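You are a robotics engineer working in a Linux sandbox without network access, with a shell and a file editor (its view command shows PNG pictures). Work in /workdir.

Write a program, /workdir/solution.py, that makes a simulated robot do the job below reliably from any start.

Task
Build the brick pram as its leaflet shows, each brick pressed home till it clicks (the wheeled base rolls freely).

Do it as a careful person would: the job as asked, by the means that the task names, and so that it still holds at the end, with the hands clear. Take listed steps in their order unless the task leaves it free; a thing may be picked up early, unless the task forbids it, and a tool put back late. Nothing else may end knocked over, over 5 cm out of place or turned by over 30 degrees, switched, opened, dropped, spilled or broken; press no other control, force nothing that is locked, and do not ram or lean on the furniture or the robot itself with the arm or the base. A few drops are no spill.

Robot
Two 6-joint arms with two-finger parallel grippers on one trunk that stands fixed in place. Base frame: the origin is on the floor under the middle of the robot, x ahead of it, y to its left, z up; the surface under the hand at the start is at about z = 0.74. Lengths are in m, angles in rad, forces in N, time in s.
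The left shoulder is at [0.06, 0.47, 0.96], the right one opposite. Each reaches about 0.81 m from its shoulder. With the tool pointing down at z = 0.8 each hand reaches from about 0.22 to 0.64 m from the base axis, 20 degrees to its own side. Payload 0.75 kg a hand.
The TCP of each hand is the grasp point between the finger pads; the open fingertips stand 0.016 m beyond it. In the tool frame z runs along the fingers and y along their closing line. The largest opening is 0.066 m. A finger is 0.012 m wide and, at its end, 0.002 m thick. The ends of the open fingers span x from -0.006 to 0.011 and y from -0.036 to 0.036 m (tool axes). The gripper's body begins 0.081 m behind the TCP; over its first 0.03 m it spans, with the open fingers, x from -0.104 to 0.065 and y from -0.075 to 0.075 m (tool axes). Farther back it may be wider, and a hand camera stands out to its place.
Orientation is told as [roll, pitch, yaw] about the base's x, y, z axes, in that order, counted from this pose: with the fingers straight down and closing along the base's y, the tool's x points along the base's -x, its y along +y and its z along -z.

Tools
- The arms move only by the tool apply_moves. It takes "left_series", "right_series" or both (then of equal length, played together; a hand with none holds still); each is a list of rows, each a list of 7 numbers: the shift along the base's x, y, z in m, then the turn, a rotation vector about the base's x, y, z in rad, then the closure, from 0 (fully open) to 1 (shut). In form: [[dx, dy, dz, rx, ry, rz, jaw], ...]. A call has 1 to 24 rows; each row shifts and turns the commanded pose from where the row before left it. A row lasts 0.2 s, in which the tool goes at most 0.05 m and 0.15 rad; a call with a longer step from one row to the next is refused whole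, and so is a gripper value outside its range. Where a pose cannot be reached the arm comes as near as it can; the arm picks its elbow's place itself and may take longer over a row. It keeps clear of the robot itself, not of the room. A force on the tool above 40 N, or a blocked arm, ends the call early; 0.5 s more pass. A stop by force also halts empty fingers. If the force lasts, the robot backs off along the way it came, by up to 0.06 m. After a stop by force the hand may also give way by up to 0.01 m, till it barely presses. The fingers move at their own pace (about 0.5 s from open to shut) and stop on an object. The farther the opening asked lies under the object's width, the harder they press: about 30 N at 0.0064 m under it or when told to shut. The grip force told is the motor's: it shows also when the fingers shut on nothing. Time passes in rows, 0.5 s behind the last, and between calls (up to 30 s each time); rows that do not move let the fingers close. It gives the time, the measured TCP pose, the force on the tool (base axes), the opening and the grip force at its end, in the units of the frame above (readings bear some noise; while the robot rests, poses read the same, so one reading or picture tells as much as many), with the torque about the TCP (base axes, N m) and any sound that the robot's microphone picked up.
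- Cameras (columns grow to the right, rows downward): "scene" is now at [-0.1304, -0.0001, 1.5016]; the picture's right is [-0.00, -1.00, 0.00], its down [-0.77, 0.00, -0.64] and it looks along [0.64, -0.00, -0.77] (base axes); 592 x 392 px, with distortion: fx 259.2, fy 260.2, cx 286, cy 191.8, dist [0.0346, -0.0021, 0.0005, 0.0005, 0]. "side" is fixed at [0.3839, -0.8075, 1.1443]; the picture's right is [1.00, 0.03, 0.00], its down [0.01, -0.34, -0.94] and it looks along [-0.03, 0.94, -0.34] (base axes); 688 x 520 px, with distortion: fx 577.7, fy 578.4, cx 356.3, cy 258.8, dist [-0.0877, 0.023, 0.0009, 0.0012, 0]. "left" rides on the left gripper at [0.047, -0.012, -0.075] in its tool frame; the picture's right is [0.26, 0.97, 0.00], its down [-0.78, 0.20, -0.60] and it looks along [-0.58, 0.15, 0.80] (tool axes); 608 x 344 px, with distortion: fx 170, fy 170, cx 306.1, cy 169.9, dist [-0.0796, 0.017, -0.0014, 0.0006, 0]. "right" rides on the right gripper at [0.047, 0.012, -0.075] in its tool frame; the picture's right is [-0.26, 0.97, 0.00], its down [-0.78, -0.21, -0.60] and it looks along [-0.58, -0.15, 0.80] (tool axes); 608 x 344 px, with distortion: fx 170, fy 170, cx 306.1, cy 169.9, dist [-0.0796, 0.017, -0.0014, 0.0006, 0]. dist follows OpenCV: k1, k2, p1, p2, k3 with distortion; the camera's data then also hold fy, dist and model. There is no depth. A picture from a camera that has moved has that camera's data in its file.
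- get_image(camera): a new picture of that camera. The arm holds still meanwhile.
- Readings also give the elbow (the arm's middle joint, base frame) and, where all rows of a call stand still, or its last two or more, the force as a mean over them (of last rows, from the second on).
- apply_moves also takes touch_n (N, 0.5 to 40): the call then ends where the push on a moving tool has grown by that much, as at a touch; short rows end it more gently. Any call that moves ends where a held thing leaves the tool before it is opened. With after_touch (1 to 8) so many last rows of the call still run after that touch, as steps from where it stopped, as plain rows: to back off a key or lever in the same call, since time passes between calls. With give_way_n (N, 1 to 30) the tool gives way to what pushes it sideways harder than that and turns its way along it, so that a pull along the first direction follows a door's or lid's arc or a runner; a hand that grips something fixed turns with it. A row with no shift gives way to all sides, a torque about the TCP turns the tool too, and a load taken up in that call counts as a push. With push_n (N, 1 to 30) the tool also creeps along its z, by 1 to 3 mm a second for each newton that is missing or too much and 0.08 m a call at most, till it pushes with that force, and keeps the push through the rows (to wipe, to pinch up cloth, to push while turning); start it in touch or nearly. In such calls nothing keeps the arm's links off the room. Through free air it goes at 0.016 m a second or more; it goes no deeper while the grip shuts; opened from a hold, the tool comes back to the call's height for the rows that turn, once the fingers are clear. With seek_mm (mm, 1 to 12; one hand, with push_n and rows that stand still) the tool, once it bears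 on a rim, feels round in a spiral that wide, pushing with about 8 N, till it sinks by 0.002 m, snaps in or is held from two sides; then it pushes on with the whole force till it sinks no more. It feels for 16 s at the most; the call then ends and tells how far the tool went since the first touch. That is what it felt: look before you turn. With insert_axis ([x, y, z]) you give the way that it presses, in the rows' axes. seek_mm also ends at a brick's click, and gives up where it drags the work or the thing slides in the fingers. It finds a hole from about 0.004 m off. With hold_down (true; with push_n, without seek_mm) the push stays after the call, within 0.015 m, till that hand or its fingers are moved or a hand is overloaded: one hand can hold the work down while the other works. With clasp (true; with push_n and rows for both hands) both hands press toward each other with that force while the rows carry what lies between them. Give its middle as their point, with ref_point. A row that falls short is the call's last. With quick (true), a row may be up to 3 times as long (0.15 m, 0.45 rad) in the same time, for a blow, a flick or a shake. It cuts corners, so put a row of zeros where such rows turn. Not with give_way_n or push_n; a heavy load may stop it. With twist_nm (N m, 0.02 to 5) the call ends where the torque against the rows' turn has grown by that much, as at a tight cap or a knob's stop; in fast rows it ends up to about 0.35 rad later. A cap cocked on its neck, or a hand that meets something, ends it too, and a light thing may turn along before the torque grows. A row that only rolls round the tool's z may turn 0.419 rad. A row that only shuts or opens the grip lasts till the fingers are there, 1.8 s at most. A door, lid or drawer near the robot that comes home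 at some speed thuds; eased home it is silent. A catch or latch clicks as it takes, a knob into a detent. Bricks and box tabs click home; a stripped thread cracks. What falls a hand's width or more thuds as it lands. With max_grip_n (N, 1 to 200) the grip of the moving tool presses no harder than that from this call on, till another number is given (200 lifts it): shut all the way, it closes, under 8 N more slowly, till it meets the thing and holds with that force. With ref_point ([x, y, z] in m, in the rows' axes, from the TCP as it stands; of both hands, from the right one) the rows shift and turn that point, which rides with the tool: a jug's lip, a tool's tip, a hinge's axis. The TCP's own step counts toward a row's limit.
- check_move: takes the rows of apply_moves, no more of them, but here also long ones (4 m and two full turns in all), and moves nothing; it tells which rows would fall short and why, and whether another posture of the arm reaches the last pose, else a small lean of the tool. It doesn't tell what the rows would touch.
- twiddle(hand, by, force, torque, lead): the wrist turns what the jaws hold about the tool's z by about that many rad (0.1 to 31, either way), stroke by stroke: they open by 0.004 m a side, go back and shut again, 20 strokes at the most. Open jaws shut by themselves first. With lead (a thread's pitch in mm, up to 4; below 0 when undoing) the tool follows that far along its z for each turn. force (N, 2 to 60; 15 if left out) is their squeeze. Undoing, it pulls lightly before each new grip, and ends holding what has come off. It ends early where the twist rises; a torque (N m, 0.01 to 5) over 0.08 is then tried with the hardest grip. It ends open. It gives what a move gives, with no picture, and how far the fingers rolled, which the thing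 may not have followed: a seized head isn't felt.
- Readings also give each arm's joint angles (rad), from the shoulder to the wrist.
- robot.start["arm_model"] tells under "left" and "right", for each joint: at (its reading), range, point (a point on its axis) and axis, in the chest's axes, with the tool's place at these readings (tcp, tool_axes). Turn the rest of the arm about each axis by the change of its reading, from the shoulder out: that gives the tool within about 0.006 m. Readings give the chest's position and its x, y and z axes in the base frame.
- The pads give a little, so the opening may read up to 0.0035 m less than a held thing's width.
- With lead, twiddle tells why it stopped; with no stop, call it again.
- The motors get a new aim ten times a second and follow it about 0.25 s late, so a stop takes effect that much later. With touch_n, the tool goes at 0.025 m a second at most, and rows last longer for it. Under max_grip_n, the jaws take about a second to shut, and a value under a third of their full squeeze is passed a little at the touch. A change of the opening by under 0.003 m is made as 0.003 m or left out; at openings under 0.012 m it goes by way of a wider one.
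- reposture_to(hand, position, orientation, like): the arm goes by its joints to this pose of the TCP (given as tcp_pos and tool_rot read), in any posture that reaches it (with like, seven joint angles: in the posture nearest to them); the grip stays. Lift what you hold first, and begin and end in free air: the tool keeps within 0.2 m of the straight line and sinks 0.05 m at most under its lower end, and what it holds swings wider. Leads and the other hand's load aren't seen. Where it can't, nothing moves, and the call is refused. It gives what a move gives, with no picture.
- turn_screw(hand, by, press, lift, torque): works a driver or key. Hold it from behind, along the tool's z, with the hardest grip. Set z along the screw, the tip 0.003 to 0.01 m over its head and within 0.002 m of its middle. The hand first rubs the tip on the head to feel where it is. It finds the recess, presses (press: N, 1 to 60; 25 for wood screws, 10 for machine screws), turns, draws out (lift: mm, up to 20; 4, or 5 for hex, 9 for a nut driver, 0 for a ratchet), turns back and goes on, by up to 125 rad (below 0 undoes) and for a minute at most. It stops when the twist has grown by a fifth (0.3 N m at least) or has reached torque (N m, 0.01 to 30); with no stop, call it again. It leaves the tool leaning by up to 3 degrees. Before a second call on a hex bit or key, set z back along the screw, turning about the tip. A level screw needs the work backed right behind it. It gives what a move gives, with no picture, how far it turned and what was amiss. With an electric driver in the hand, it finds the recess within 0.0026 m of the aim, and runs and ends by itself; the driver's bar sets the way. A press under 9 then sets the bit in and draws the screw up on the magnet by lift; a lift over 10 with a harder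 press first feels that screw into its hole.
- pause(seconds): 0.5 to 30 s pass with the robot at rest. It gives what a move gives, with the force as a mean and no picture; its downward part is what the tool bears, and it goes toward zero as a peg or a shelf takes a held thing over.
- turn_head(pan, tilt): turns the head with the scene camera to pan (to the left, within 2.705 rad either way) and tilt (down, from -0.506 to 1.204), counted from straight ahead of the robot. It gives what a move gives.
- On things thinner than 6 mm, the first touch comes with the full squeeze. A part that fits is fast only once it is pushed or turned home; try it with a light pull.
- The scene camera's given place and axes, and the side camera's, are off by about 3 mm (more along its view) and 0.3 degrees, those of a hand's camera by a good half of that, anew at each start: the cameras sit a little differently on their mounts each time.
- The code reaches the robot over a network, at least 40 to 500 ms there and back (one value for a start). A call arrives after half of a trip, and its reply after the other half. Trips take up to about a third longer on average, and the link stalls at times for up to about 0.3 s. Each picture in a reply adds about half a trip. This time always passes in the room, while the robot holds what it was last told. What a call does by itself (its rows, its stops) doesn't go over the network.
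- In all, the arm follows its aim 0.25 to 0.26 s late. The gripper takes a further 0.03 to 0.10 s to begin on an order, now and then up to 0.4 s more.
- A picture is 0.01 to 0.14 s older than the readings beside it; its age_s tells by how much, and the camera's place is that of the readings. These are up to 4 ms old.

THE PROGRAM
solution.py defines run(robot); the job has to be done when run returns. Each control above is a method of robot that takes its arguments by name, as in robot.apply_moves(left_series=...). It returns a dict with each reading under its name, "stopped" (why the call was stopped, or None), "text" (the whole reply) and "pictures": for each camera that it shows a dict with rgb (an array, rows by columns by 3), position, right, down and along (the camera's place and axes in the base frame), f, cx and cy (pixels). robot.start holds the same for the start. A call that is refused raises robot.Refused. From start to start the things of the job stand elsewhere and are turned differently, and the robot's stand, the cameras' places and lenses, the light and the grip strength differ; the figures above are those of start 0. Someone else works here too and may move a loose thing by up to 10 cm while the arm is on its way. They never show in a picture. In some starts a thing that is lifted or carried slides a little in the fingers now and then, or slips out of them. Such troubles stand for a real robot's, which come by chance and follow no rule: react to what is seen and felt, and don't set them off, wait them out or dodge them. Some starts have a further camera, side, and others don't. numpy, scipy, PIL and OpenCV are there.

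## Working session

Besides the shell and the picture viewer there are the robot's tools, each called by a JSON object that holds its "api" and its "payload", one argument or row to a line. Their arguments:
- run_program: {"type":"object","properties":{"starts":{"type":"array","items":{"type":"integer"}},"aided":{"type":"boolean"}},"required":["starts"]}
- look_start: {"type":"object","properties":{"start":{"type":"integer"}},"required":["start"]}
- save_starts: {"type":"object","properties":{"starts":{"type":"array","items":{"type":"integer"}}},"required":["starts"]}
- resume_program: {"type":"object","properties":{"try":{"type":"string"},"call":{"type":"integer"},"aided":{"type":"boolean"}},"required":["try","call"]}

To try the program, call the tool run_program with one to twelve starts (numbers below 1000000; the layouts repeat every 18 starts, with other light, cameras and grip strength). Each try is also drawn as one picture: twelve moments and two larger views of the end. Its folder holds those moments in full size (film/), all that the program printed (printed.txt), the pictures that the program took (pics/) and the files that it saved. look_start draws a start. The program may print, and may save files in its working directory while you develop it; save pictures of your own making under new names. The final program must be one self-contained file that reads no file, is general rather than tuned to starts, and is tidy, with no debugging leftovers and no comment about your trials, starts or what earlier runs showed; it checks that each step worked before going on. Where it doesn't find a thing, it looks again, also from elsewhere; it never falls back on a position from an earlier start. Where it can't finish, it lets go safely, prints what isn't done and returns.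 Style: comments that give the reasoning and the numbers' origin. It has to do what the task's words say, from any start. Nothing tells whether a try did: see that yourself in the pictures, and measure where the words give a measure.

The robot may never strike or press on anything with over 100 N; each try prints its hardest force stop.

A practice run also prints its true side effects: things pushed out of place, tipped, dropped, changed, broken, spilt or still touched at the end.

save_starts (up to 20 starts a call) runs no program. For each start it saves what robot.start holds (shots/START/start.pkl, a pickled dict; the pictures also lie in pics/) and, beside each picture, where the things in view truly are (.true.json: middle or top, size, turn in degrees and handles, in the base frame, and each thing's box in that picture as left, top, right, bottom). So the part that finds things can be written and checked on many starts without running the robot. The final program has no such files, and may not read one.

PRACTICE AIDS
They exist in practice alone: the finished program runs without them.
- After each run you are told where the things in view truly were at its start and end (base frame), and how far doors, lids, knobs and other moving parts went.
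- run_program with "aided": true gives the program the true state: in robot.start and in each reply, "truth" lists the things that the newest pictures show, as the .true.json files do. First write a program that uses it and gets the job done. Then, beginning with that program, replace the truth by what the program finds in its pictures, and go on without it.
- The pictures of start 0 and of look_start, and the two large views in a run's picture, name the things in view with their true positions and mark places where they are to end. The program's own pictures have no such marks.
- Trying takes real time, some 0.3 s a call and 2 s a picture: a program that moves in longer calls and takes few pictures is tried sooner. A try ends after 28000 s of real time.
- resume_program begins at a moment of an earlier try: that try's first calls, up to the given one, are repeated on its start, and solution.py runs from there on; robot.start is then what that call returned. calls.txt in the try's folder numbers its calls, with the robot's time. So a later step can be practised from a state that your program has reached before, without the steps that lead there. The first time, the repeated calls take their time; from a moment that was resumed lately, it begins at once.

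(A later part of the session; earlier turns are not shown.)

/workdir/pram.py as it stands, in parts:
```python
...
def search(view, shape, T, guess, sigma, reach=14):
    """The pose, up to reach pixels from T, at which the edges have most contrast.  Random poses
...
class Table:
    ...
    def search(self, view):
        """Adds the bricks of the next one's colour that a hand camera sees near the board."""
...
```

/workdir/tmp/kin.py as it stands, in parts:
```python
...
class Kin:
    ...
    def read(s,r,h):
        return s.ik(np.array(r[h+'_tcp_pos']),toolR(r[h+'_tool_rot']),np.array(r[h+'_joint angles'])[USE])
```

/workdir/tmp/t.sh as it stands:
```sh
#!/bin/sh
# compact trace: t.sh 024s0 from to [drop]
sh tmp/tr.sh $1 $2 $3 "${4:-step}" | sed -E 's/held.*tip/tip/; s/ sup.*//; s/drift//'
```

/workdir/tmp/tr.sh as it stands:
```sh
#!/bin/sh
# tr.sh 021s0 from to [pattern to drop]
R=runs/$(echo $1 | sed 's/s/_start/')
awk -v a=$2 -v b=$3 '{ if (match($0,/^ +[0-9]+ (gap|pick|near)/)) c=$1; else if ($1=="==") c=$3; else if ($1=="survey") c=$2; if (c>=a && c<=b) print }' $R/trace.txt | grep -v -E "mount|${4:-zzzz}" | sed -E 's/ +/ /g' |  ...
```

View /workdir/tmp/a.png

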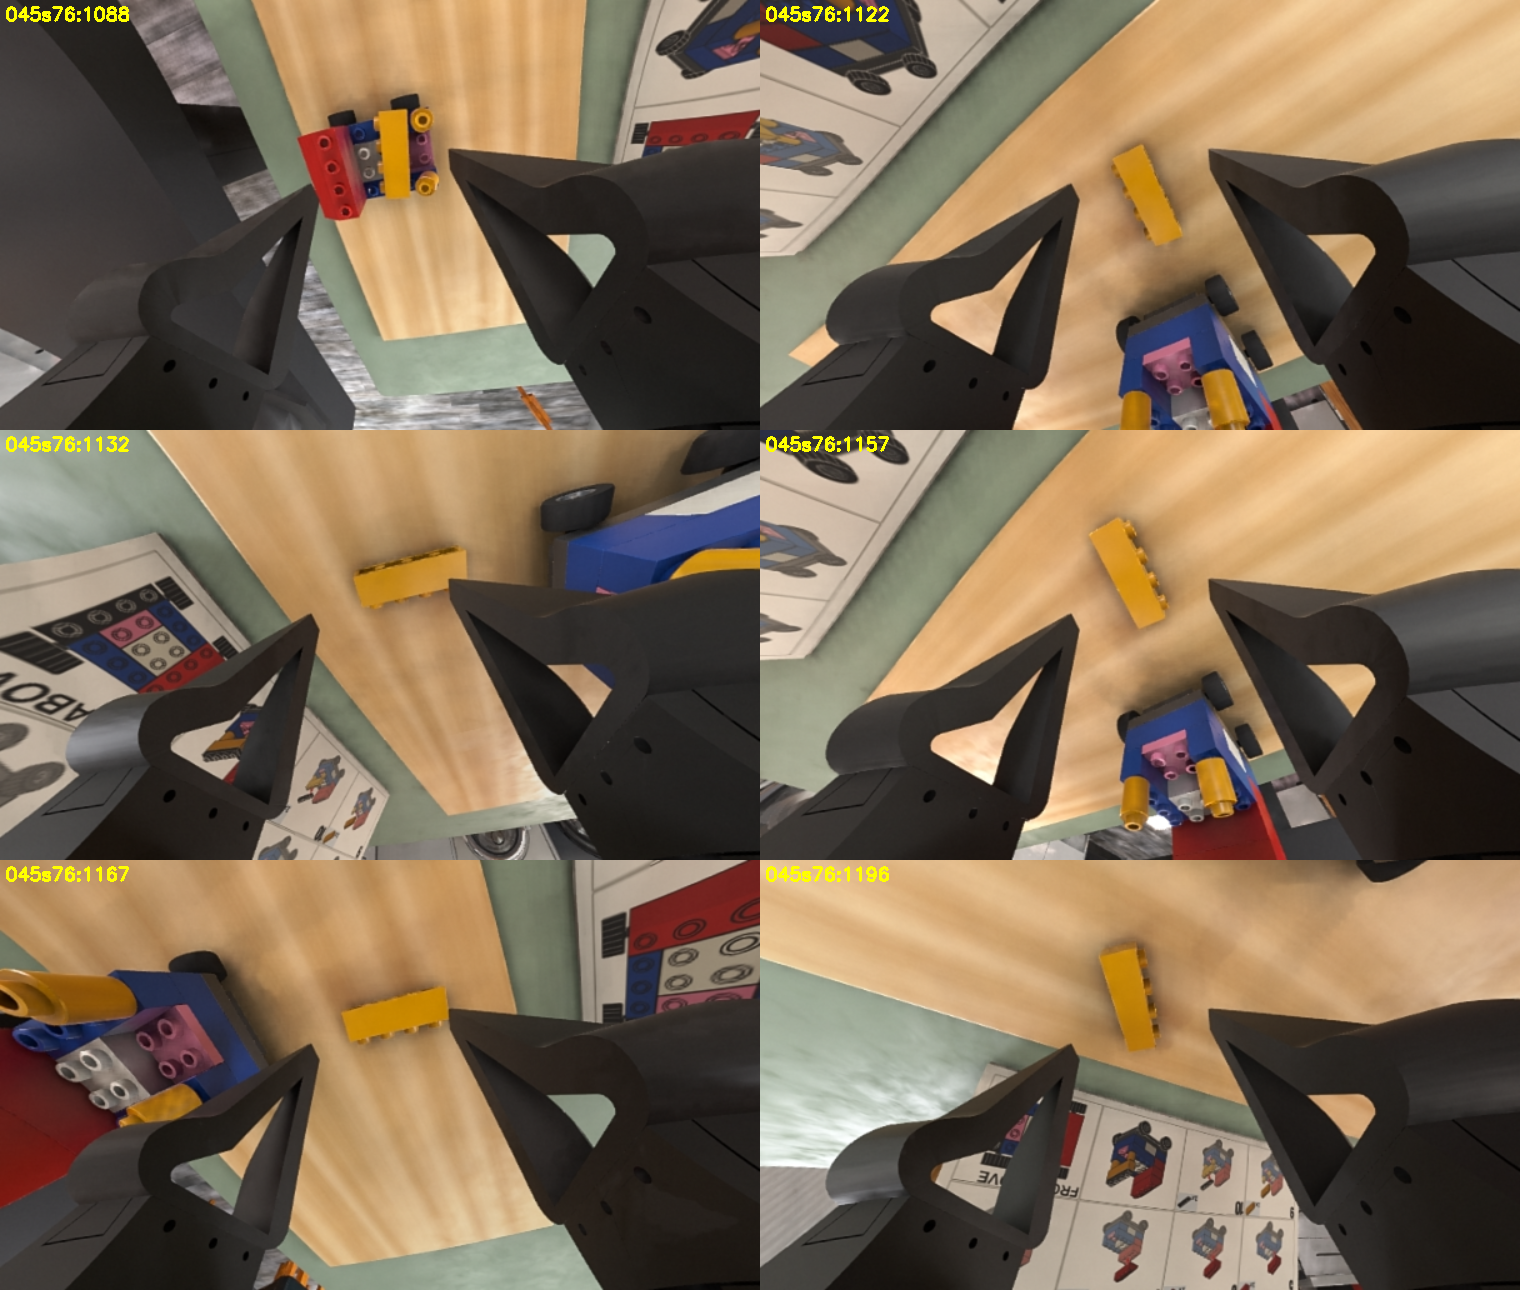

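```bash
cd /workdir; sh tmp/t.sh 045s79 770 1263 'step|urge|line_up|sink|pick|near' | cut -c1-120 | head -190
```

```text
 survey 770 2 / 2 [372.93 -9.63]
== call 770 real 1775s: left yellow 1x4 -> [40. 0. 57.6] tilt 28 camside [-0.1 -0.9] stretch 538
 783 gap -2.22 -0.39 41.38 -0.29 0.20 -5.13 load -1.0 tip 0.0 0.0
 785 gap -0.46 -0.03 19.04 -0.07 0.23 -0.60 load 2.1 tip -0.0 -0.0
 787 gap -0.71 -0.07 12.36 -0.14 0.11 -0.29 load 2.1 tip 0.0 0.0
 791 gap -0.24 1.52 7.51 0.17 0.22 0.02 load 0.2 tip 0.0 0.0
 795 gap -0.68 1.58 4.83 0.33 0.53 -0.13 load 4.4 tip -0.1 -0.1
 797 gap -0.71 1.50 4.75 0.23 0.72 -0.01 load 3.6 tip -0.0 -0.2
 799 gap -0.73 -0.69 3.91 0.08 0.57 -0.12 load 1.9 tip 0.1 -0.1
 slide -> True
 push 3 read 4.9  0.3 0.1 -1.1
 801 gap -0.63 -0.51 3.26 0.21 0.37 -0.20 load 4.6 tip -0.1 0.1
 press -> True
 survey 808 2 / 2 [369.9 -8.94]
== call 808 real 1843s: right wheeled base -> [40. 0. 57.6] tilt 12 camside [0.1 1. ] stretch 538
 812 find_brick -0.13 0.06 2.47 -0.15 -0.27 0.12
 push 4 read 9.2  0.8 0.3 -1.5
 push 6.5 read 9.1  0.8 0.4 -1.5
 push 8.5 read 16.4  0.8 0.3 -1.6
 push 14 read 22.6  1.3 0.2 -1.7
 830 find_brick 1.56 0.01 2.51 0.01 2.53 -0.03
 survey 833 2 / 2 [369.9 -8.94]
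== call 833 real 1909s: right yellow 1x4 -> [40. 0. 57.6] tilt 20 camside [0.1 0.9] stretch 525
 848 gap -0.12 -0.57 1.37 -0.82 9.74 0.29 load -2.4 tip 0.4 -2.7
 850 gap -0.06 -0.45 1.59 -0.75 11.24 0.38 load -2.9 tip 0.5 -4.2
 852 gap -0.01 -0.54 1.60 -0.74 12.18 0.29 load -2.6 tip 0.4 -5.5
 lift -> False
 856 gap 0.23 -0.53 1.61 -0.84 7.67 0.18 load 4.3 tip 0.3 -0.5
 push 3 read 6.3  0.5 0.2 -0.8
 858 gap 0.05 -0.48 0.94 -0.97 7.12 0.21 load 4.8 tip 0.4 0.0
 press -> True
 survey 865 2 / 2 [372.95 -8.59]
== call 865 real 1979s: right wheeled base -> [40. 0. 57.6] tilt 12 camside [0.1 1. ] stretch 540
 868 find_brick 1.54 0.16 2.14 -0.18 2.40 -0.17
 survey 872 2 / 2 [372.95 -8.59]
== call 872 real 1992s: right yellow 1x4 -> [40. 0. 57.6] tilt 20 camside [0.1 0.9] stretch 527
 887 gap 0.22 -0.53 1.62 -0.65 10.06 -0.03 load -3.1 tip 0.2 -3.2
 888 gap 0.00 -0.42 1.30 -0.92 11.01 0.17 load -3.1 tip 0.2 -4.1
 890 gap -0.01 -0.50 1.79 -0.97 12.85 0.19 load -1.5 tip 0.6 -6.3
 lift -> False
 896 gap 0.39 -0.36 1.03 -0.83 8.02 0.72 load 3.8 tip 0.4 -1.1
 push 3 read 6.4  0.5 0.1 -0.1
 898 gap 0.01 -0.42 1.09 -0.89 6.84 0.61 load 4.6 tip 0.4 -0.0
 press -> True
 survey 905 2 / 2 [378.25 -9.41]
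== call 905 real 2072s: right wheeled base -> [40. 0. 57.6] tilt 12 camside [0.1 1. ] stretch 541
 908 find_brick 0.97 0.09 3.00 -0.11 1.84 -1.16
 !! 923 apply_moves ['heard: click']
 push 4 read 8.2  0.7 -0.3 -0.2
 push 6.5 read 8.7  1.2 -0.5 -0.6
 push 8.5 read 14.8  0.4 -0.6 -0.6
 push 14 read 16.9  0.7 -0.6 -0.6
 931 find_brick 0.08 -0.00 0.24 -0.03 -0.20 0.01
 survey 934 1 / 1 [378.25 -9.41]
== call 934 real 2145s: left black 1x4 plate -> [40. 0. 76.8] tilt 35 camside [-0.1 -0.8] stretch 526
 947 gap 3.71 -2.98 21.55 0.50 -3.48 -2.92 load -1.0 tip 0.0 0.0
 949 gap -1.42 -0.96 15.34 0.40 -0.23 -0.21 load 0.2 tip -0.0 0.0
 951 gap -0.02 1.34 8.88 -0.74 0.02 0.38 load 0.9 tip 0.0 -0.0
 959 gap 0.22 2.14 3.47 -0.71 0.30 0.81 load 3.6 tip 0.1 -0.1
 961 gap 0.28 1.98 2.88 -1.65 -0.14 0.97 load 5.2 tip 0.3 0.0
 963 gap -0.46 -0.64 1.96 -0.95 0.62 0.44 load 4.4 tip 0.1 -0.1
 slide -> True
 push 3 read 3.0  -2.1 0.4 -6.0
 965 gap 0.60 -0.55 1.24 -1.17 -13.54 0.06 load 2.2 tip 0.1 14.4
 press -> False
 972 gap -0.91 -0.44 9.19 -1.21 -14.24 -0.22 load -2.9 tip 0.1 14.4
 974 gap -1.19 -0.23 12.17 -1.64 -14.71 -0.06 load -2.8 tip 0.1 14.4
 976 gap -1.64 -0.43 14.15 -1.99 -15.10 -0.06 load -2.8 tip 0.1 14.4
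 978 gap -2.28 -0.45 16.38 -1.53 -14.84 -0.24 load -2.6 tip 0.1 14.4
 !! 980 apply_moves ['heard: pop, pop, pop']
 survey 993 1 / 1 [419.14 -11. ]
== call 993 real 2293s: left black 1x4 plate -> [40. 0. 76.8] tilt 35 camside [-0.1 -0.8] stretch 566
 1006 gap 6.38 -7.60 20.84 0.90 -1.81 -5.02 load -0.9 tip 0.0 0.0
 1008 gap -1.36 -0.28 15.58 -0.25 -0.51 -0.46 load -0.5 tip -0.0 0.0
 1010 gap -0.71 2.70 7.72 0.08 0.35 0.30 load -0.6 tip 0.0 -0.0
 1014 gap -0.12 -0.75 9.60 -0.62 -0.37 -0.33 load 0.8 tip -0.0 0.0
 1016 gap 0.48 1.00 8.56 0.12 0.08 0.28 load 0.6 tip 0.0 0.0
 1019 gap -1.25 2.01 5.71 -0.01 0.49 0.28 load 3.5 tip 0.2 -0.1
 1021 gap -0.12 -0.10 5.15 0.13 0.30 0.17 load 3.4 tip -0.1 -0.1
 slide -> True
 push 3 read 5.5  -0.5 -0.2 -1.4
 1023 gap 1.12 -0.28 4.58 -0.03 -2.89 -0.24 load 5.4 tip 0.0 3.1
 press -> False
 1027 gap 2.63 -0.67 9.05 0.05 -0.32 -1.10 load -0.2 tip -0.1 0.4
 lift -> True
 1031 gap 0.41 1.72 7.26 -0.75 0.14 0.13 load -0.1 tip -0.0 -0.0
 1034 gap 0.38 2.31 5.53 -0.63 0.10 0.03 load 3.0 tip -0.1 0.1
 1036 gap -1.32 2.46 4.49 -0.76 0.33 0.31 load 5.3 tip 0.2 0.0
 1038 gap -1.40 1.45 4.34 -0.64 0.10 0.22 load 5.5 tip 0.1 0.3
 1040 gap -0.94 -0.80 4.10 -0.30 -1.73 0.02 load 5.1 tip 0.0 1.7
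 slide -> True
 !! 1041 apply_moves ['heard: click, pop']
 push 3 read 3.7  -1.6 0.5 -3.6
 1042 gap 0.76 -0.43 2.72 -0.12 -9.43 -0.01 load 3.3 tip 0.1 9.6
 press -> False
 1048 gap 0.33 -0.18 9.50 -0.35 -10.00 -0.26 load -2.1 tip 0.1 9.6
 1050 gap -0.00 -0.67 15.05 -0.82 -10.58 -0.21 load -1.5 tip 0.1 9.6
 1051 gap -0.03 -0.67 15.26 -0.64 -10.49 -0.23 load -1.5 tip 0.1 9.6
 1052 gap -0.02 -0.66 15.16 -0.63 -10.59 -0.27 load -1.5 tip 0.1 9.6
 survey 1068 1 / 1 [412.38 -10.58]
== call 1068 real 2478s: left black 1x4 plate -> [40. 0. 76.8] tilt 35 camside [-0.1 -0.8] stretch 550
 1081 gap 7.92 -6.34 19.78 0.55 0.20 -3.33 load -0.6 tip 0.0 -0.0
 1083 gap 0.70 -0.55 15.53 -0.04 0.05 0.08 load -0.5 tip -0.0 0.0
 1085 gap -2.32 0.02 7.74 -0.02 -0.30 -0.01 load 0.4 tip 0.0 0.0
 1087 gap -0.96 -0.00 8.14 0.39 0.02 0.33 load -2.2 tip -0.0 -0.0
 1092 gap 0.52 1.74 7.69 1.01 -0.47 0.38 load -1.5 tip -0.0 -0.0
 1095 gap -0.64 1.60 6.95 -0.27 -0.01 0.12 load 1.0 tip 0.0 0.0
 !! 1099 apply_moves ['heard: click']
 1104 gap 0.04 1.67 4.18 -0.40 -0.24 0.41 load 5.9 tip -0.1 0.4
 1106 gap 0.12 0.11 4.45 0.32 -17.68 -0.25 load 0.9 tip 0.3 18.1
 slide -> False
 1113 gap -3.03 -0.73 15.86 -0.39 -18.32 -0.51 load -1.7 tip 0.3 18.1
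 1114 gap -3.04 -0.72 15.91 -0.32 -18.41 -0.50 load -1.7 tip 0.3 18.1
 1115 gap -3.01 -0.73 15.85 -0.45 -18.41 -0.52 load -1.7 tip 0.3 18.1
 1118 gap -3.85 -0.93 17.80 -0.36 -18.59 -0.52 load -2.5 tip 0.3 18.1
 survey 1133 1 / 1 [409.97 -12.6 ]
== call 1133 real 2621s: left black 1x4 plate -> None tilt 20 camside [-0.9 0. ] stretch 432
 survey 1143 1 / 1 [409.97 -12.6 ]
== call 1143 real 2634s: left black 1x4 plate -> None tilt 40 camside [-0.1 0.8] stretch 271
 survey 1198 1 / 1 [409.97 -12.6 ]
== call 1198 real 2704s: left black 1x4 plate -> [40. 0. 76.8] tilt 28 camside [-0.1 -0.9] stretch 563
 1212 gap 9.58 -12.33 20.47 -0.32 0.73 -3.56 load -1.8 tip 0.0 -0.0
 1214 gap 0.63 -0.71 16.86 0.15 -0.55 -0.31 load 1.3 tip -0.0 0.0
 1216 gap 1.05 1.30 9.51 -0.24 -0.03 -0.10 load 1.8 tip 0.0 0.0
 1221 gap 0.05 1.67 8.29 -0.63 0.00 -0.03 load 0.0 tip 0.0 -0.0
 1228 gap -0.33 2.45 3.41 -0.51 -0.18 -0.04 load 5.3 tip -0.1 0.1
 1230 gap -0.29 1.15 3.66 -0.14 0.19 0.02 load 5.7 tip -0.0 0.0
 1232 gap 0.00 -0.22 2.60 -0.48 0.03 0.00 load 1.8 tip 0.1 -0.1
 slide -> True
 push 3 read 6.4  -0.0 -0.0 -0.3
 1234 gap 0.01 -0.19 2.31 -0.42 0.08 0.07 load 6.3 tip 0.0 -0.0
 press -> True
 survey 1241 1 / 1 [405.77 -11.96]
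== call 1241 real 2776s: right wheeled base -> [40. 0. 76.8] tilt 12 camside [0.1 1. ] stretch 548
 1243 find_brick -0.01 0.03 2.31 -0.25 0.21 0.18
 push 4 read 7.8  0.5 -0.4 -1.5
 !! 1253 apply_moves ['heard: click']
 push 6.5 read 10.6  -0.4 -0.0 -3.6
 push 8.5 read 14.7  0.7 -0.2 -3.7
 push 14 read 16.5  0.5 -0.3 -3.7
 push 20 read 27.7  0.8 -0.4 -3.7
 push 27 read 26.5  0.3 -0.5 -3.7
 1261 find_brick -0.07 -0.02 0.33 -0.16 0.09 0.25
>> The pram is built.
```

```bash
cd /workdir; cat > tmp/revs.py <<'E'
import re,glob,sys
for r in sys.argv[1:]:
  for f in sorted(glob.glob('runs/%s_start*/trace.txt'%r)):
    t=open(f).read()
    for b in t.split('== call ')[1:]:
        m=re.match(r'(\d+) real \S+ (\w)\w+ (.*?) -> (None|\[.*?\])',b)
        if m[3]!='wheeled base' or m[4]=='None': continue
        xyz=[float(v) for v in m[4][1:-1].split()]
        fb=re.findall(r'find_brick +(.*)',b); z=[(x.split()[0]+','+x.split()[2]) if x.strip()!='None' else 'None' for x in fb]
        d=re.findall(r'push (\S+) read \S+ drift \S+ \S+ (\S+)',b)
        if xyz[0]>39: print(f[5:8]+f[14:-10],m[1],int(xyz[2]),z,'C'*b.count('click'),'P'*b.count('pop'),[x[1] for x in d],'FIT' if 'Fitted' in b else '--')
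E
python3 tmp/revs.py 044 045
```

```text
04455 850 57 ['-0.21,2.93', '-0.03,0.26'] CC  ['-0.7', '-1.1', '-1.2', '-1.6'] FIT
04455 986 76 ['-0.07,1.29', '-0.09,-0.47'] C  ['-2.2', '-2.7', '-3.7', '-3.7', '-3.9', '-4.1'] FIT
04456 983 57 ['0.16,3.13', '0.22,2.14']   ['-7.0'] --
04456 1091 57 ['None']   [] --
04456 1113 57 ['None']   [] --
04456 1134 57 ['None']   [] --
04456 1155 57 ['None']   [] --
04456 1177 57 ['None']   [] --
04459 740 38 ['0.01,0.75', '-0.10,0.06'] C  [] FIT
04459 837 57 ['0.14,3.12', '-0.08,0.13'] C  ['-1.6', '-1.8', '-1.8', '-1.9'] FIT
04459 1201 76 ['-0.02,0.22', '-0.06,-0.09'] C  ['-0.1', '-2.1', '-2.8', '-3.1', '-3.6', '-4.2'] FIT
04463 1112 57 ['0.27,2.16', '0.02,-0.00'] CCC  ['-2.5', '-2.8', '-3.0', '-2.8'] FIT
04463 1186 76 ['0.31,3.17', '0.09,-0.06'] C  ['-0.4', '-2.5', '-2.6', '-3.8', '-3.9', '-3.9'] FIT
04464 953 57 ['0.05,1.29', '0.08,-0.18'] CCC PP ['-0.8', '-0.9', '-1.0', '-1.1'] --
04464 984 57 ['0.07,-0.18', '0.05,-0.10'] C  ['-0.1', '-0.6', '-0.6', '-0.7'] FIT
04464 1090 76 ['-0.28,2.41', '0.03,0.00'] C  ['-1.0', '-2.4', '-2.4', '-3.3', '-3.4', '-3.5'] FIT
04465 1076 57 ['-0.02,0.14', '0.05,-0.05']   ['-0.5', '-0.6', '-0.7', '-0.7'] FIT
04465 1170 76 ['0.12,3.14', '0.48,0.16'] C PP ['-2.0', '-2.2', '-2.5', '-3.4', '-8.3'] --
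04465 1190 76 ['0.71,0.23', '0.01,0.06'] CC  ['-0.1', '-0.4', '-0.7', '-0.8', '-1.0', '-1.2'] FIT
04468 896 57 ['0.02,0.86', '-0.04,0.10'] C  ['-0.1', '-0.8', '-0.8', '-0.8'] FIT
04468 972 76 ['-0.19,2.01', '-0.14,0.27'] C  ['-1.4', '-2.1', '-2.4', '-3.2', '-3.7', '-3.8'] FIT
04469 782 38 ['-0.12,0.78', '-0.10,0.33'] C  [] FIT
04469 881 57 ['-0.17,1.75', '-0.02,-0.42'] C  ['-1.1', '-1.3', '-1.3', '-1.4'] FIT
04469 1029 76 ['-0.11,2.04', '-0.07,0.61'] C  ['-0.6', '-1.5', '-2.1', '-3.6', '-3.7', '-3.9'] FIT
04572 841 38 ['-0.05,1.00', '0.04,0.33'] C  ['-0.2', '-1.0'] FIT
04572 942 57 ['-0.04,0.50', '-0.00,-0.22'] C  ['-1.3', '-1.3', '-1.3', '-1.5'] FIT
04572 1048 76 ['-0.21,1.66', '-0.10,0.40'] C  ['-1.8', '-2.2', '-2.5', '-3.0', '-3.4', '-3.6'] FIT
04573 655 38 ['-0.00,1.96', '-0.04,0.24'] C  ['-2.1'] FIT
04573 761 57 ['-0.15,2.69', '1.41,3.76']  P ['-2.0', '-2.7', '-2.9', '-3.2'] --
04573 836 57 ['-0.12,1.78', '-0.09,0.81'] C  ['-0.8', '-1.6', '-1.7', '-1.8'] FIT
04573 925 76 ['-0.10,1.61', '-0.20,0.30'] C  ['-0.4', '-2.2', '-3.6', '-3.7', '-3.8', '-4.0'] FIT
04574 824 57 ['-0.21,0.68', '-0.06,0.06'] CC  ['-0.8', '-1.1', '-1.2', '-1.4'] FIT
04574 916 76 ['-0.09,2.87', '-0.12,0.23'] C  ['-0.4', '-2.1', '-2.5', '-3.2', '-3.4', '-3.5'] FIT
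04575 742 38 ['-0.02,0.46', '-0.05,0.13']   ['-0.1', '-0.2', '-0.8'] FIT
04575 833 38 ['-0.04,1.63', '-0.18,0.52'] C  ['-0.3'] FIT
04575 915 57 ['-0.06,0.95', '-0.05,0.88'] C  ['-0.3', '-1.0', '-1.0', '-1.0'] FIT
04575 1038 76 ['-0.06,2.24', '-0.27,0.12'] C  ['-1.9', '-2.7', '-2.7', '-3.8', '-3.8', '-3.9'] FIT
04576 866 57 ['-1.29,3.27', '-0.35,-0.39']   ['-0.9', '-1.0', '-0.9', '-0.9'] FIT
04576 1040 57 ['-32.22,-8.67']   [] --
04576 1086 57 ['-32.24,-6.93']   [] --
04576 1248 57 ['None']   [] --
04577 655 38 ['-0.17,0.79', '-0.15,0.49']   ['-0.5', '-0.6', '-0.6'] FIT
04577 767 57 ['-0.12,2.47', '-0.08,0.16'] C  ['-1.0', '-1.6', '-1.6', '-1.8'] FIT
04577 825 76 ['0.07,1.20', '-0.01,-0.38'] C  ['-1.4', '-2.7', '-3.2', '-3.8', '-4.0', '-4.3'] FIT
04578 941 57 ['-0.18,1.81', '0.68,1.55']   ['-1.4', '-2.0', '-2.1', '-2.2'] FIT
04578 1028 76 ['-0.22,1.49', '-0.22,0.06'] C  ['-1.3', '-2.8', '-3.0', '-3.5', '-3.4', '-3.6'] FIT
04579 650 38 ['-0.06,2.08', '0.03,0.38'] C  ['-0.8', '-0.9'] FIT
04579 808 57 ['-0.13,2.47', '1.56,2.51']   ['-1.5', '-1.5', '-1.6', '-1.7'] --
04579 865 57 ['1.54,2.14']   [] --
04579 905 57 ['0.97,3.00', '0.08,0.24'] C  ['-0.2', '-0.6', '-0.6', '-0.6'] FIT
04579 1241 76 ['-0.01,2.31', '-0.07,0.33'] C  ['-1.5', '-3.6', '-3.7', '-3.7', '-3.7', '-3.7'] FIT
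04581 762 38 ['-0.09,1.85', '0.00,0.55'] C  ['-0.2', '-0.4'] FIT
04581 907 57 ['-0.13,0.31', '-0.12,0.04'] C  ['-0.5', '-1.0', '-1.0', '-1.2'] FIT
04581 990 76 ['0.11,3.02', '0.13,-0.08'] C  ['-1.8', '-2.2', '-2.4', '-3.6', '-3.7', '-3.9'] FIT
04583 847 38 ['0.11,-0.14', '-0.01,0.33'] C  [] FIT
04583 988 57 ['0.06,-0.04', '0.02,-0.05']   ['-0.3', '-0.6', '-0.6', '-0.7'] FIT
04583 1078 76 ['0.33,2.59', '0.08,-0.16'] C  ['-1.5', '-2.2', '-2.5', '-3.7', '-3.9', '-3.9'] FIT
```

```bash
cd /workdir; cat > tmp/touchs.py <<'E'
import re,glob,sys,collections,numpy as np
H=collections.defaultdict(list); P=[]
for r in sys.argv[1:]:
  for f in sorted(glob.glob('runs/%s_start*/trace.txt'%r)):
    t=open(f).read()
    for b in t.split('== call ')[1:]:
        m=re.match(r'(\d+) real \S+ (\w)\w+ (.*?) -> (None|\[.*?\]) tilt (\S+)',b)
        if m[3]=='wheeled base' or m[4]=='None': continue
        L=[l for l in b.split('\n') if 'urge' not in l and 'step' not in l and '!!' not in l]
        G=lambda l:[float(v) for v in l.split('gap')[1].split()[:6]]
        for i,l in enumerate(L):
            if l.strip().startswith('sink') and i and 'line_up' in L[i-1] and i+1<len(L) and ' gap ' in L[i+1]:
                H[m[3]+m[4].split()[-1]].append((G(L[i+1])[2],f[5:8]+f[14:-10]))
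            if 'push 3 ' in l and m[3] in('black 1x4 plate','yellow 1x4') and 'slide' in L[i-1] and ' gap ' in L[i-2] and ' gap ' in L[i+1]:
                j=i
                while 'sink' not in L[j]: j-=1
                a,z,o=G(L[i-2]),G(L[i+1]),G(L[j+1]); tip=lambda l:float(re.search(r'tip \S+ (\S+)',l)[1])
                P.append('%s %s %s t%s on%.1f pre x%.1f z%.1f tip%.1f | post x%.1f z%.1f tip%.1f %s dz%s'%(m[3][:3],f[5:8]+f[14:-10],m[2],m[5],o[2],a[0],a[2],tip(L[i-2]),z[0],z[2],tip(L[i+1]),L[i+2].split()[-1],l.split()[-1]))
for k,v in H.items():
    z=np.array([x[0] for x in v]); print(k,len(z),np.percentile(z,[0,10,50,90,100]).round(1),[x for x in v if x[0]>6.0])
print('\n'.join(sorted(P)))
E
python3 tmp/touchs.py 044 045 | cut -c1-260
```

```text
blue 2x40.] 46 [2.9 3.5 4.1 4.5 5. ] []
white 2x40.] 22 [3.8 4.5 4.6 5.  5.1] []
pink 2x2 plate19.2] 21 [4.  4.2 4.9 5.1 5.4] []
white 2x219.2] 29 [4.7 5.  5.3 5.9 7.4] [(7.34, '04463'), (7.35, '04468'), (7.0, '04469')]
blue 1x419.2] 49 [2.8 3.5 4.  4.3 4.7] []
red 2x419.2] 23 [2.4 2.9 3.5 4.1 4.6] []
red 2x438.4] 28 [2.1 2.8 3.9 4.8 5.6] []
red slope57.6] 25 [1.5 2.2 3.4 4.2 4.8] []
yellow round38.4] 53 [2.5 3.3 4.4 5.3 6.3] [(6.3, '04574')]
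yellow 1x457.6] 41 [3.8 4.1 4.6 5.  5.7] []
black 1x4 plate76.8] 49 [-3.3  3.5  4.1  6.3  8.2] [(8.22, '04576'), (6.88, '04576'), (7.45, '04576'), (7.29, '04576'), (7.42, '04576'), (6.15, '04576')]
bla 04455 l t28 on4.1 pre x-0.6 z2.7 tip-0.4 | post x-0.6 z1.9 tip0.1 True dz-1.3
bla 04459 l t28 on3.2 pre x-0.2 z2.5 tip-0.4 | post x-0.3 z2.4 tip-0.4 True dz-0.4
bla 04459 l t28 on4.5 pre x2.1 z3.7 tip0.3 | post x2.5 z3.8 tip0.0 False dz0.1
bla 04463 l t35 on4.4 pre x-0.5 z3.2 tip-0.2 | post x-0.6 z2.8 tip0.0 True dz-0.8
bla 04464 l t35 on3.4 pre x-0.3 z2.5 tip-0.3 | post x-0.3 z1.9 tip1.5 True dz-1.1
bla 04464 l t35 on3.5 pre x1.3 z2.7 tip2.6 | post x1.4 z2.7 tip6.9 False dz-1.8
bla 04465 l t35 on4.2 pre x-0.5 z3.1 tip-0.2 | post x-0.5 z3.1 tip-0.1 True dz-0.2
bla 04468 l t28 on4.1 pre x-0.1 z3.2 tip-0.2 | post x-0.1 z2.8 tip-0.2 True dz-0.4
bla 04469 l t20 on3.8 pre x0.9 z1.9 tip2.0 | post x0.4 z2.1 tip11.0 False dz-2.7
bla 04572 l t28 on3.8 pre x-0.4 z2.8 tip-0.3 | post x-0.4 z2.7 tip0.0 True dz-0.1
bla 04573 l t20 on4.2 pre x0.0 z3.5 tip-0.1 | post x0.1 z3.0 tip0.5 True dz-0.6
bla 04574 l t35 on4.6 pre x-0.4 z3.1 tip0.1 | post x-0.5 z2.8 tip0.3 True dz-0.5
bla 04575 l t20 on4.7 pre x-0.3 z4.0 tip-0.2 | post x-0.2 z3.4 tip-0.3 True dz-0.8
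bla 04575 l t20 on4.8 pre x0.3 z3.3 tip-0.1 | post x0.4 z3.4 tip-0.1 False dz-0.1
bla 04576 l t20 on7.5 pre x1.0 z6.8 tip0.0 | post x1.2 z7.1 tip0.1 False dz-0.1
bla 04577 l t28 on4.3 pre x-0.2 z3.6 tip0.1 | post x-0.5 z2.6 tip0.2 True dz-1.2
bla 04578 l t28 on4.3 pre x0.1 z3.6 tip0.0 | post x-0.5 z2.9 tip0.2 True dz-0.8
bla 04578 l t28 on5.6 pre x-2.8 z4.4 tip0.0 | post x-2.8 z4.2 tip0.6 False dz-0.2
bla 04579 l t28 on3.4 pre x0.0 z2.6 tip-0.1 | post x0.0 z2.3 tip-0.0 True dz-0.3
bla 04579 l t35 on3.5 pre x-0.5 z2.0 tip-0.1 | post x0.6 z1.2 tip14.4 False dz-6.0
bla 04579 l t35 on5.5 pre x-0.9 z4.1 tip1.7 | post x0.8 z2.7 tip9.6 False dz-3.6
bla 04579 l t35 on5.7 pre x-0.1 z5.2 tip-0.1 | post x1.1 z4.6 tip3.1 False dz-1.4
bla 04581 l t35 on4.6 pre x-0.5 z3.8 tip-0.2 | post x-0.5 z3.3 tip-0.2 True dz-0.7
bla 04583 l t35 on3.8 pre x-0.2 z3.0 tip-0.2 | post x-0.4 z2.9 tip-0.1 True dz-0.2
yel 04455 l t20 on5.3 pre x-0.6 z3.4 tip-0.0 | post x-0.5 z3.1 tip0.2 True dz-0.6
yel 04456 l t35 on4.5 pre x-0.6 z3.9 tip0.0 | post x-0.7 z4.0 tip0.1 False dz-0.1
yel 04456 l t35 on4.6 pre x-0.9 z3.7 tip-0.2 | post x-0.6 z3.8 tip-0.1 True dz-0.3
yel 04459 l t28 on4.5 pre x-0.2 z3.4 tip0.1 | post x-0.2 z2.9 tip-0.0 True dz-0.5
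yel 04463 l t35 on4.5 pre x-0.2 z3.9 tip1.0 | post x-0.4 z4.2 tip1.3 False dz-0.3
yel 04464 l t28 on4.1 pre x-0.8 z3.3 tip0.6 | post x-0.6 z3.5 tip0.9 False dz-0.1
yel 04464 l t28 on4.1 pre x-1.0 z3.1 tip0.9 | post x-1.1 z3.3 tip1.2 False dz0.0
yel 04464 l t28 on4.2 pre x-0.4 z2.8 tip0.4 | post x-0.6 z2.4 tip0.6 True dz-0.4
yel 04465 l t35 on4.9 pre x-0.3 z3.8 tip-0.2 | post x0.5 z1.0 tip1.8 False dz-3.2
yel 04468 l t28 on5.0 pre x-0.1 z3.7 tip-0.1 | post x0.3 z2.6 tip-0.0 True dz-1.5
yel 04469 l t20 on3.8 pre x0.6 z2.9 tip2.9 | post x-0.6 z1.9 tip0.8 True dz-0.3
yel 04572 l t28 on4.4 pre x-0.5 z3.4 tip0.3 | post x-0.5 z3.7 tip0.0 False dz0.0
yel 04572 l t28 on4.6 pre x-0.8 z3.9 tip0.1 | post x-0.3 z2.6 tip11.0 False dz-4.2
yel 04573 l t28 on4.1 pre x-1.1 z3.2 tip-0.1 | post x-0.6 z2.7 tip-0.1 True dz-0.9
yel 04573 r t20 on5.5 pre x0.3 z4.4 tip-0.0 | post x0.2 z2.9 tip-0.0 True dz-1.5
yel 04574 l t28 on4.2 pre x-0.8 z2.8 tip0.1 | post x-0.5 z1.2 tip-0.3 True dz-2.1
yel 04575 l t20 on5.7 pre x-0.4 z4.7 tip0.1 | post x-0.2 z4.3 tip4.3 False dz-1.2
yel 04576 l t20 on5.6 pre x-0.6 z4.6 tip0.2 | post x-0.5 z4.3 tip2.6 True dz-0.7
yel 04577 l t28 on4.1 pre x-0.7 z2.8 tip-0.3 | post x-0.7 z2.5 tip0.0 True dz-0.5
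yel 04578 l t28 on4.6 pre x-0.2 z3.7 tip-0.4 | post x-0.2 z2.7 tip-0.5 True dz-0.6
yel 04579 l t28 on4.8 pre x-0.7 z3.9 tip-0.1 | post x-0.6 z3.3 tip0.1 True dz-1.1
yel 04583 l t35 on4.4 pre x-0.4 z3.0 tip-0.4 | post x-0.0 z-0.1 tip-0.1 True dz-3.3
```

```bash
cd /workdir; cat > tmp/revs2.py <<'E'
import re,glob,sys
for r in sys.argv[1:]:
  for f in sorted(glob.glob('runs/%s_start*/trace.txt'%r)):
    t=open(f).read()
    for b in t.split('== call ')[1:]:
        m=re.match(r'(\d+) real \S+ (\w)\w+ (.*?) -> (None|\[.*?\]) tilt (\S+) camside \[(.*?)\]',b)
        if m[3]!='wheeled base' or m[4]=='None': continue
        xyz=[float(v) for v in m[4][1:-1].split()]
        if xyz[0]<39 or xyz[2]<50: continue
        fb=re.findall(r'find_brick +(.*)',b)
        pk=re.findall(r' pick +(.*?) +lean',b)
        if not pk or len(fb)<2 or 'None' in fb: continue
        s=-1 if float(m[6].split()[1])>0 else 1
        p=[float(v) for v in pk[-1].split()]; A,B=[[float(v) for v in x.split()] for x in fb[:2]]
        d=re.findall(r'push (\S+) read \S+ drift (\S+) \S+ (\S+)',b)
        if A[2]>1.2 and xyz[2]<60: print(f[5:8]+f[14:-10],m[1],m[2],m[5],'side',s,'px %.1f roll %.2f'%(s*p[1],s*p[3]),'before x%.1f z%.1f p%.1f after x%.1f z%.1f p%.1f'%(A[0],A[2],A[4],B[0],B[2],B[4]),'C'*b.count('click'),'P'*b.count('pop'),' '.join(x[1]+'/'+x[2] for x in d))
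E
python3 tmp/revs2.py 038 039 040 041 042 043 044 045
```

```text
03820 833 r -26 side 1 px -0.1 roll 0.12 before x0.1 z2.4 p0.9 after x-0.0 z0.1 p0.0 C  -0.4/-2.0 -1.0/-3.0 -0.9/-3.3 0.7/-3.5
04140 864 l 12 side 1 px 1.2 roll 0.13 before x-0.2 z1.7 p-0.0 after x-0.1 z0.9 p-0.2   -0.0/-2.3 1.2/-2.4 1.2/-2.5 1.3/-2.6
04149 1779 l -26 side -1 px -0.1 roll -0.02 before x-0.1 z3.5 p0.7 after x-0.0 z0.0 p0.2 CC  0.0/-1.5 0.7/-1.7 0.9/-1.7 0.5/-1.7
04151 816 r 12 side -1 px -0.2 roll -0.10 before x-0.1 z1.2 p-0.1 after x-0.1 z0.8 p-0.2   0.2/-0.2 -0.0/-0.5 0.1/-0.5 -0.1/-0.6
04230 857 l -26 side -1 px 0.4 roll -0.03 before x-0.1 z1.8 p0.7 after x0.6 z1.2 p2.6   0.8/-0.3 1.2/-1.0 1.3/-1.0 1.4/-1.2
04235 765 l 12 side 1 px -0.1 roll -0.05 before x-0.1 z1.5 p-0.1 after x-0.1 z0.3 p0.0 C  0.4/-1.3 0.5/-1.9 1.3/-1.8 0.9/-1.9
04455 850 r 12 side -1 px -0.2 roll 0.08 before x-0.2 z2.9 p-0.1 after x-0.0 z0.3 p0.1 CC  -0.5/-0.7 0.0/-1.1 -0.4/-1.2 -0.2/-1.6
04456 983 r -26 side 1 px 1.0 roll 0.34 before x0.2 z3.1 p0.4 after x0.2 z2.1 p14.9   -2.7/-7.0
04459 837 l -26 side -1 px -0.5 roll 0.02 before x0.1 z3.1 p0.7 after x-0.1 z0.1 p-0.0 C  -0.7/-1.6 0.2/-1.8 0.4/-1.8 -0.8/-1.9
04463 1112 r -26 side 1 px -0.3 roll 0.01 before x0.3 z2.2 p2.1 after x0.0 z-0.0 p-0.0 CCC  -0.0/-2.5 -1.3/-2.8 -1.3/-3.0 -2.5/-2.8
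04464 953 r -26 side 1 px 0.7 roll -0.34 before x0.1 z1.3 p0.4 after x0.1 z-0.2 p0.0 CCC PP -0.0/-0.8 0.1/-0.9 -0.1/-1.0 0.4/-1.1
04469 881 l 12 side 1 px -0.9 roll 0.28 before x-0.2 z1.8 p-0.1 after x-0.0 z-0.4 p0.3 C  1.0/-1.1 1.4/-1.3 1.6/-1.3 1.4/-1.4
04573 761 r 12 side -1 px -0.0 roll -0.13 before x-0.1 z2.7 p-0.1 after x1.4 z3.8 p13.6  P -0.1/-2.0 1.3/-2.7 1.7/-2.9 0.9/-3.2
04573 836 r 12 side -1 px 0.3 roll -0.03 before x-0.1 z1.8 p0.1 after x-0.1 z0.8 p-0.1 C  0.3/-0.8 0.4/-1.6 0.5/-1.7 0.4/-1.8
04576 866 r 12 side -1 px 0.5 roll -0.15 before x-1.3 z3.3 p-1.7 after x-0.3 z-0.4 p-0.6   0.1/-0.9 0.4/-1.0 1.3/-0.9 0.9/-0.9
04577 767 l -26 side -1 px -0.6 roll -0.05 before x-0.1 z2.5 p0.1 after x-0.1 z0.2 p0.1 C  -0.4/-1.0 0.2/-1.6 1.0/-1.6 0.9/-1.8
04578 941 l 12 side 1 px 0.7 roll 0.31 before x-0.2 z1.8 p-0.1 after x0.7 z1.6 p5.7   0.9/-1.4 1.3/-2.0 1.3/-2.1 0.9/-2.2
04579 808 r 12 side -1 px 0.2 roll -0.09 before x-0.1 z2.5 p-0.3 after x1.6 z2.5 p2.5   0.8/-1.5 0.8/-1.5 0.8/-1.6 1.3/-1.7
04579 905 r 12 side -1 px 0.9 roll 0.08 before x1.0 z3.0 p1.8 after x0.1 z0.2 p-0.2 C  0.7/-0.2 1.2/-0.6 0.4/-0.6 0.7/-0.6
```

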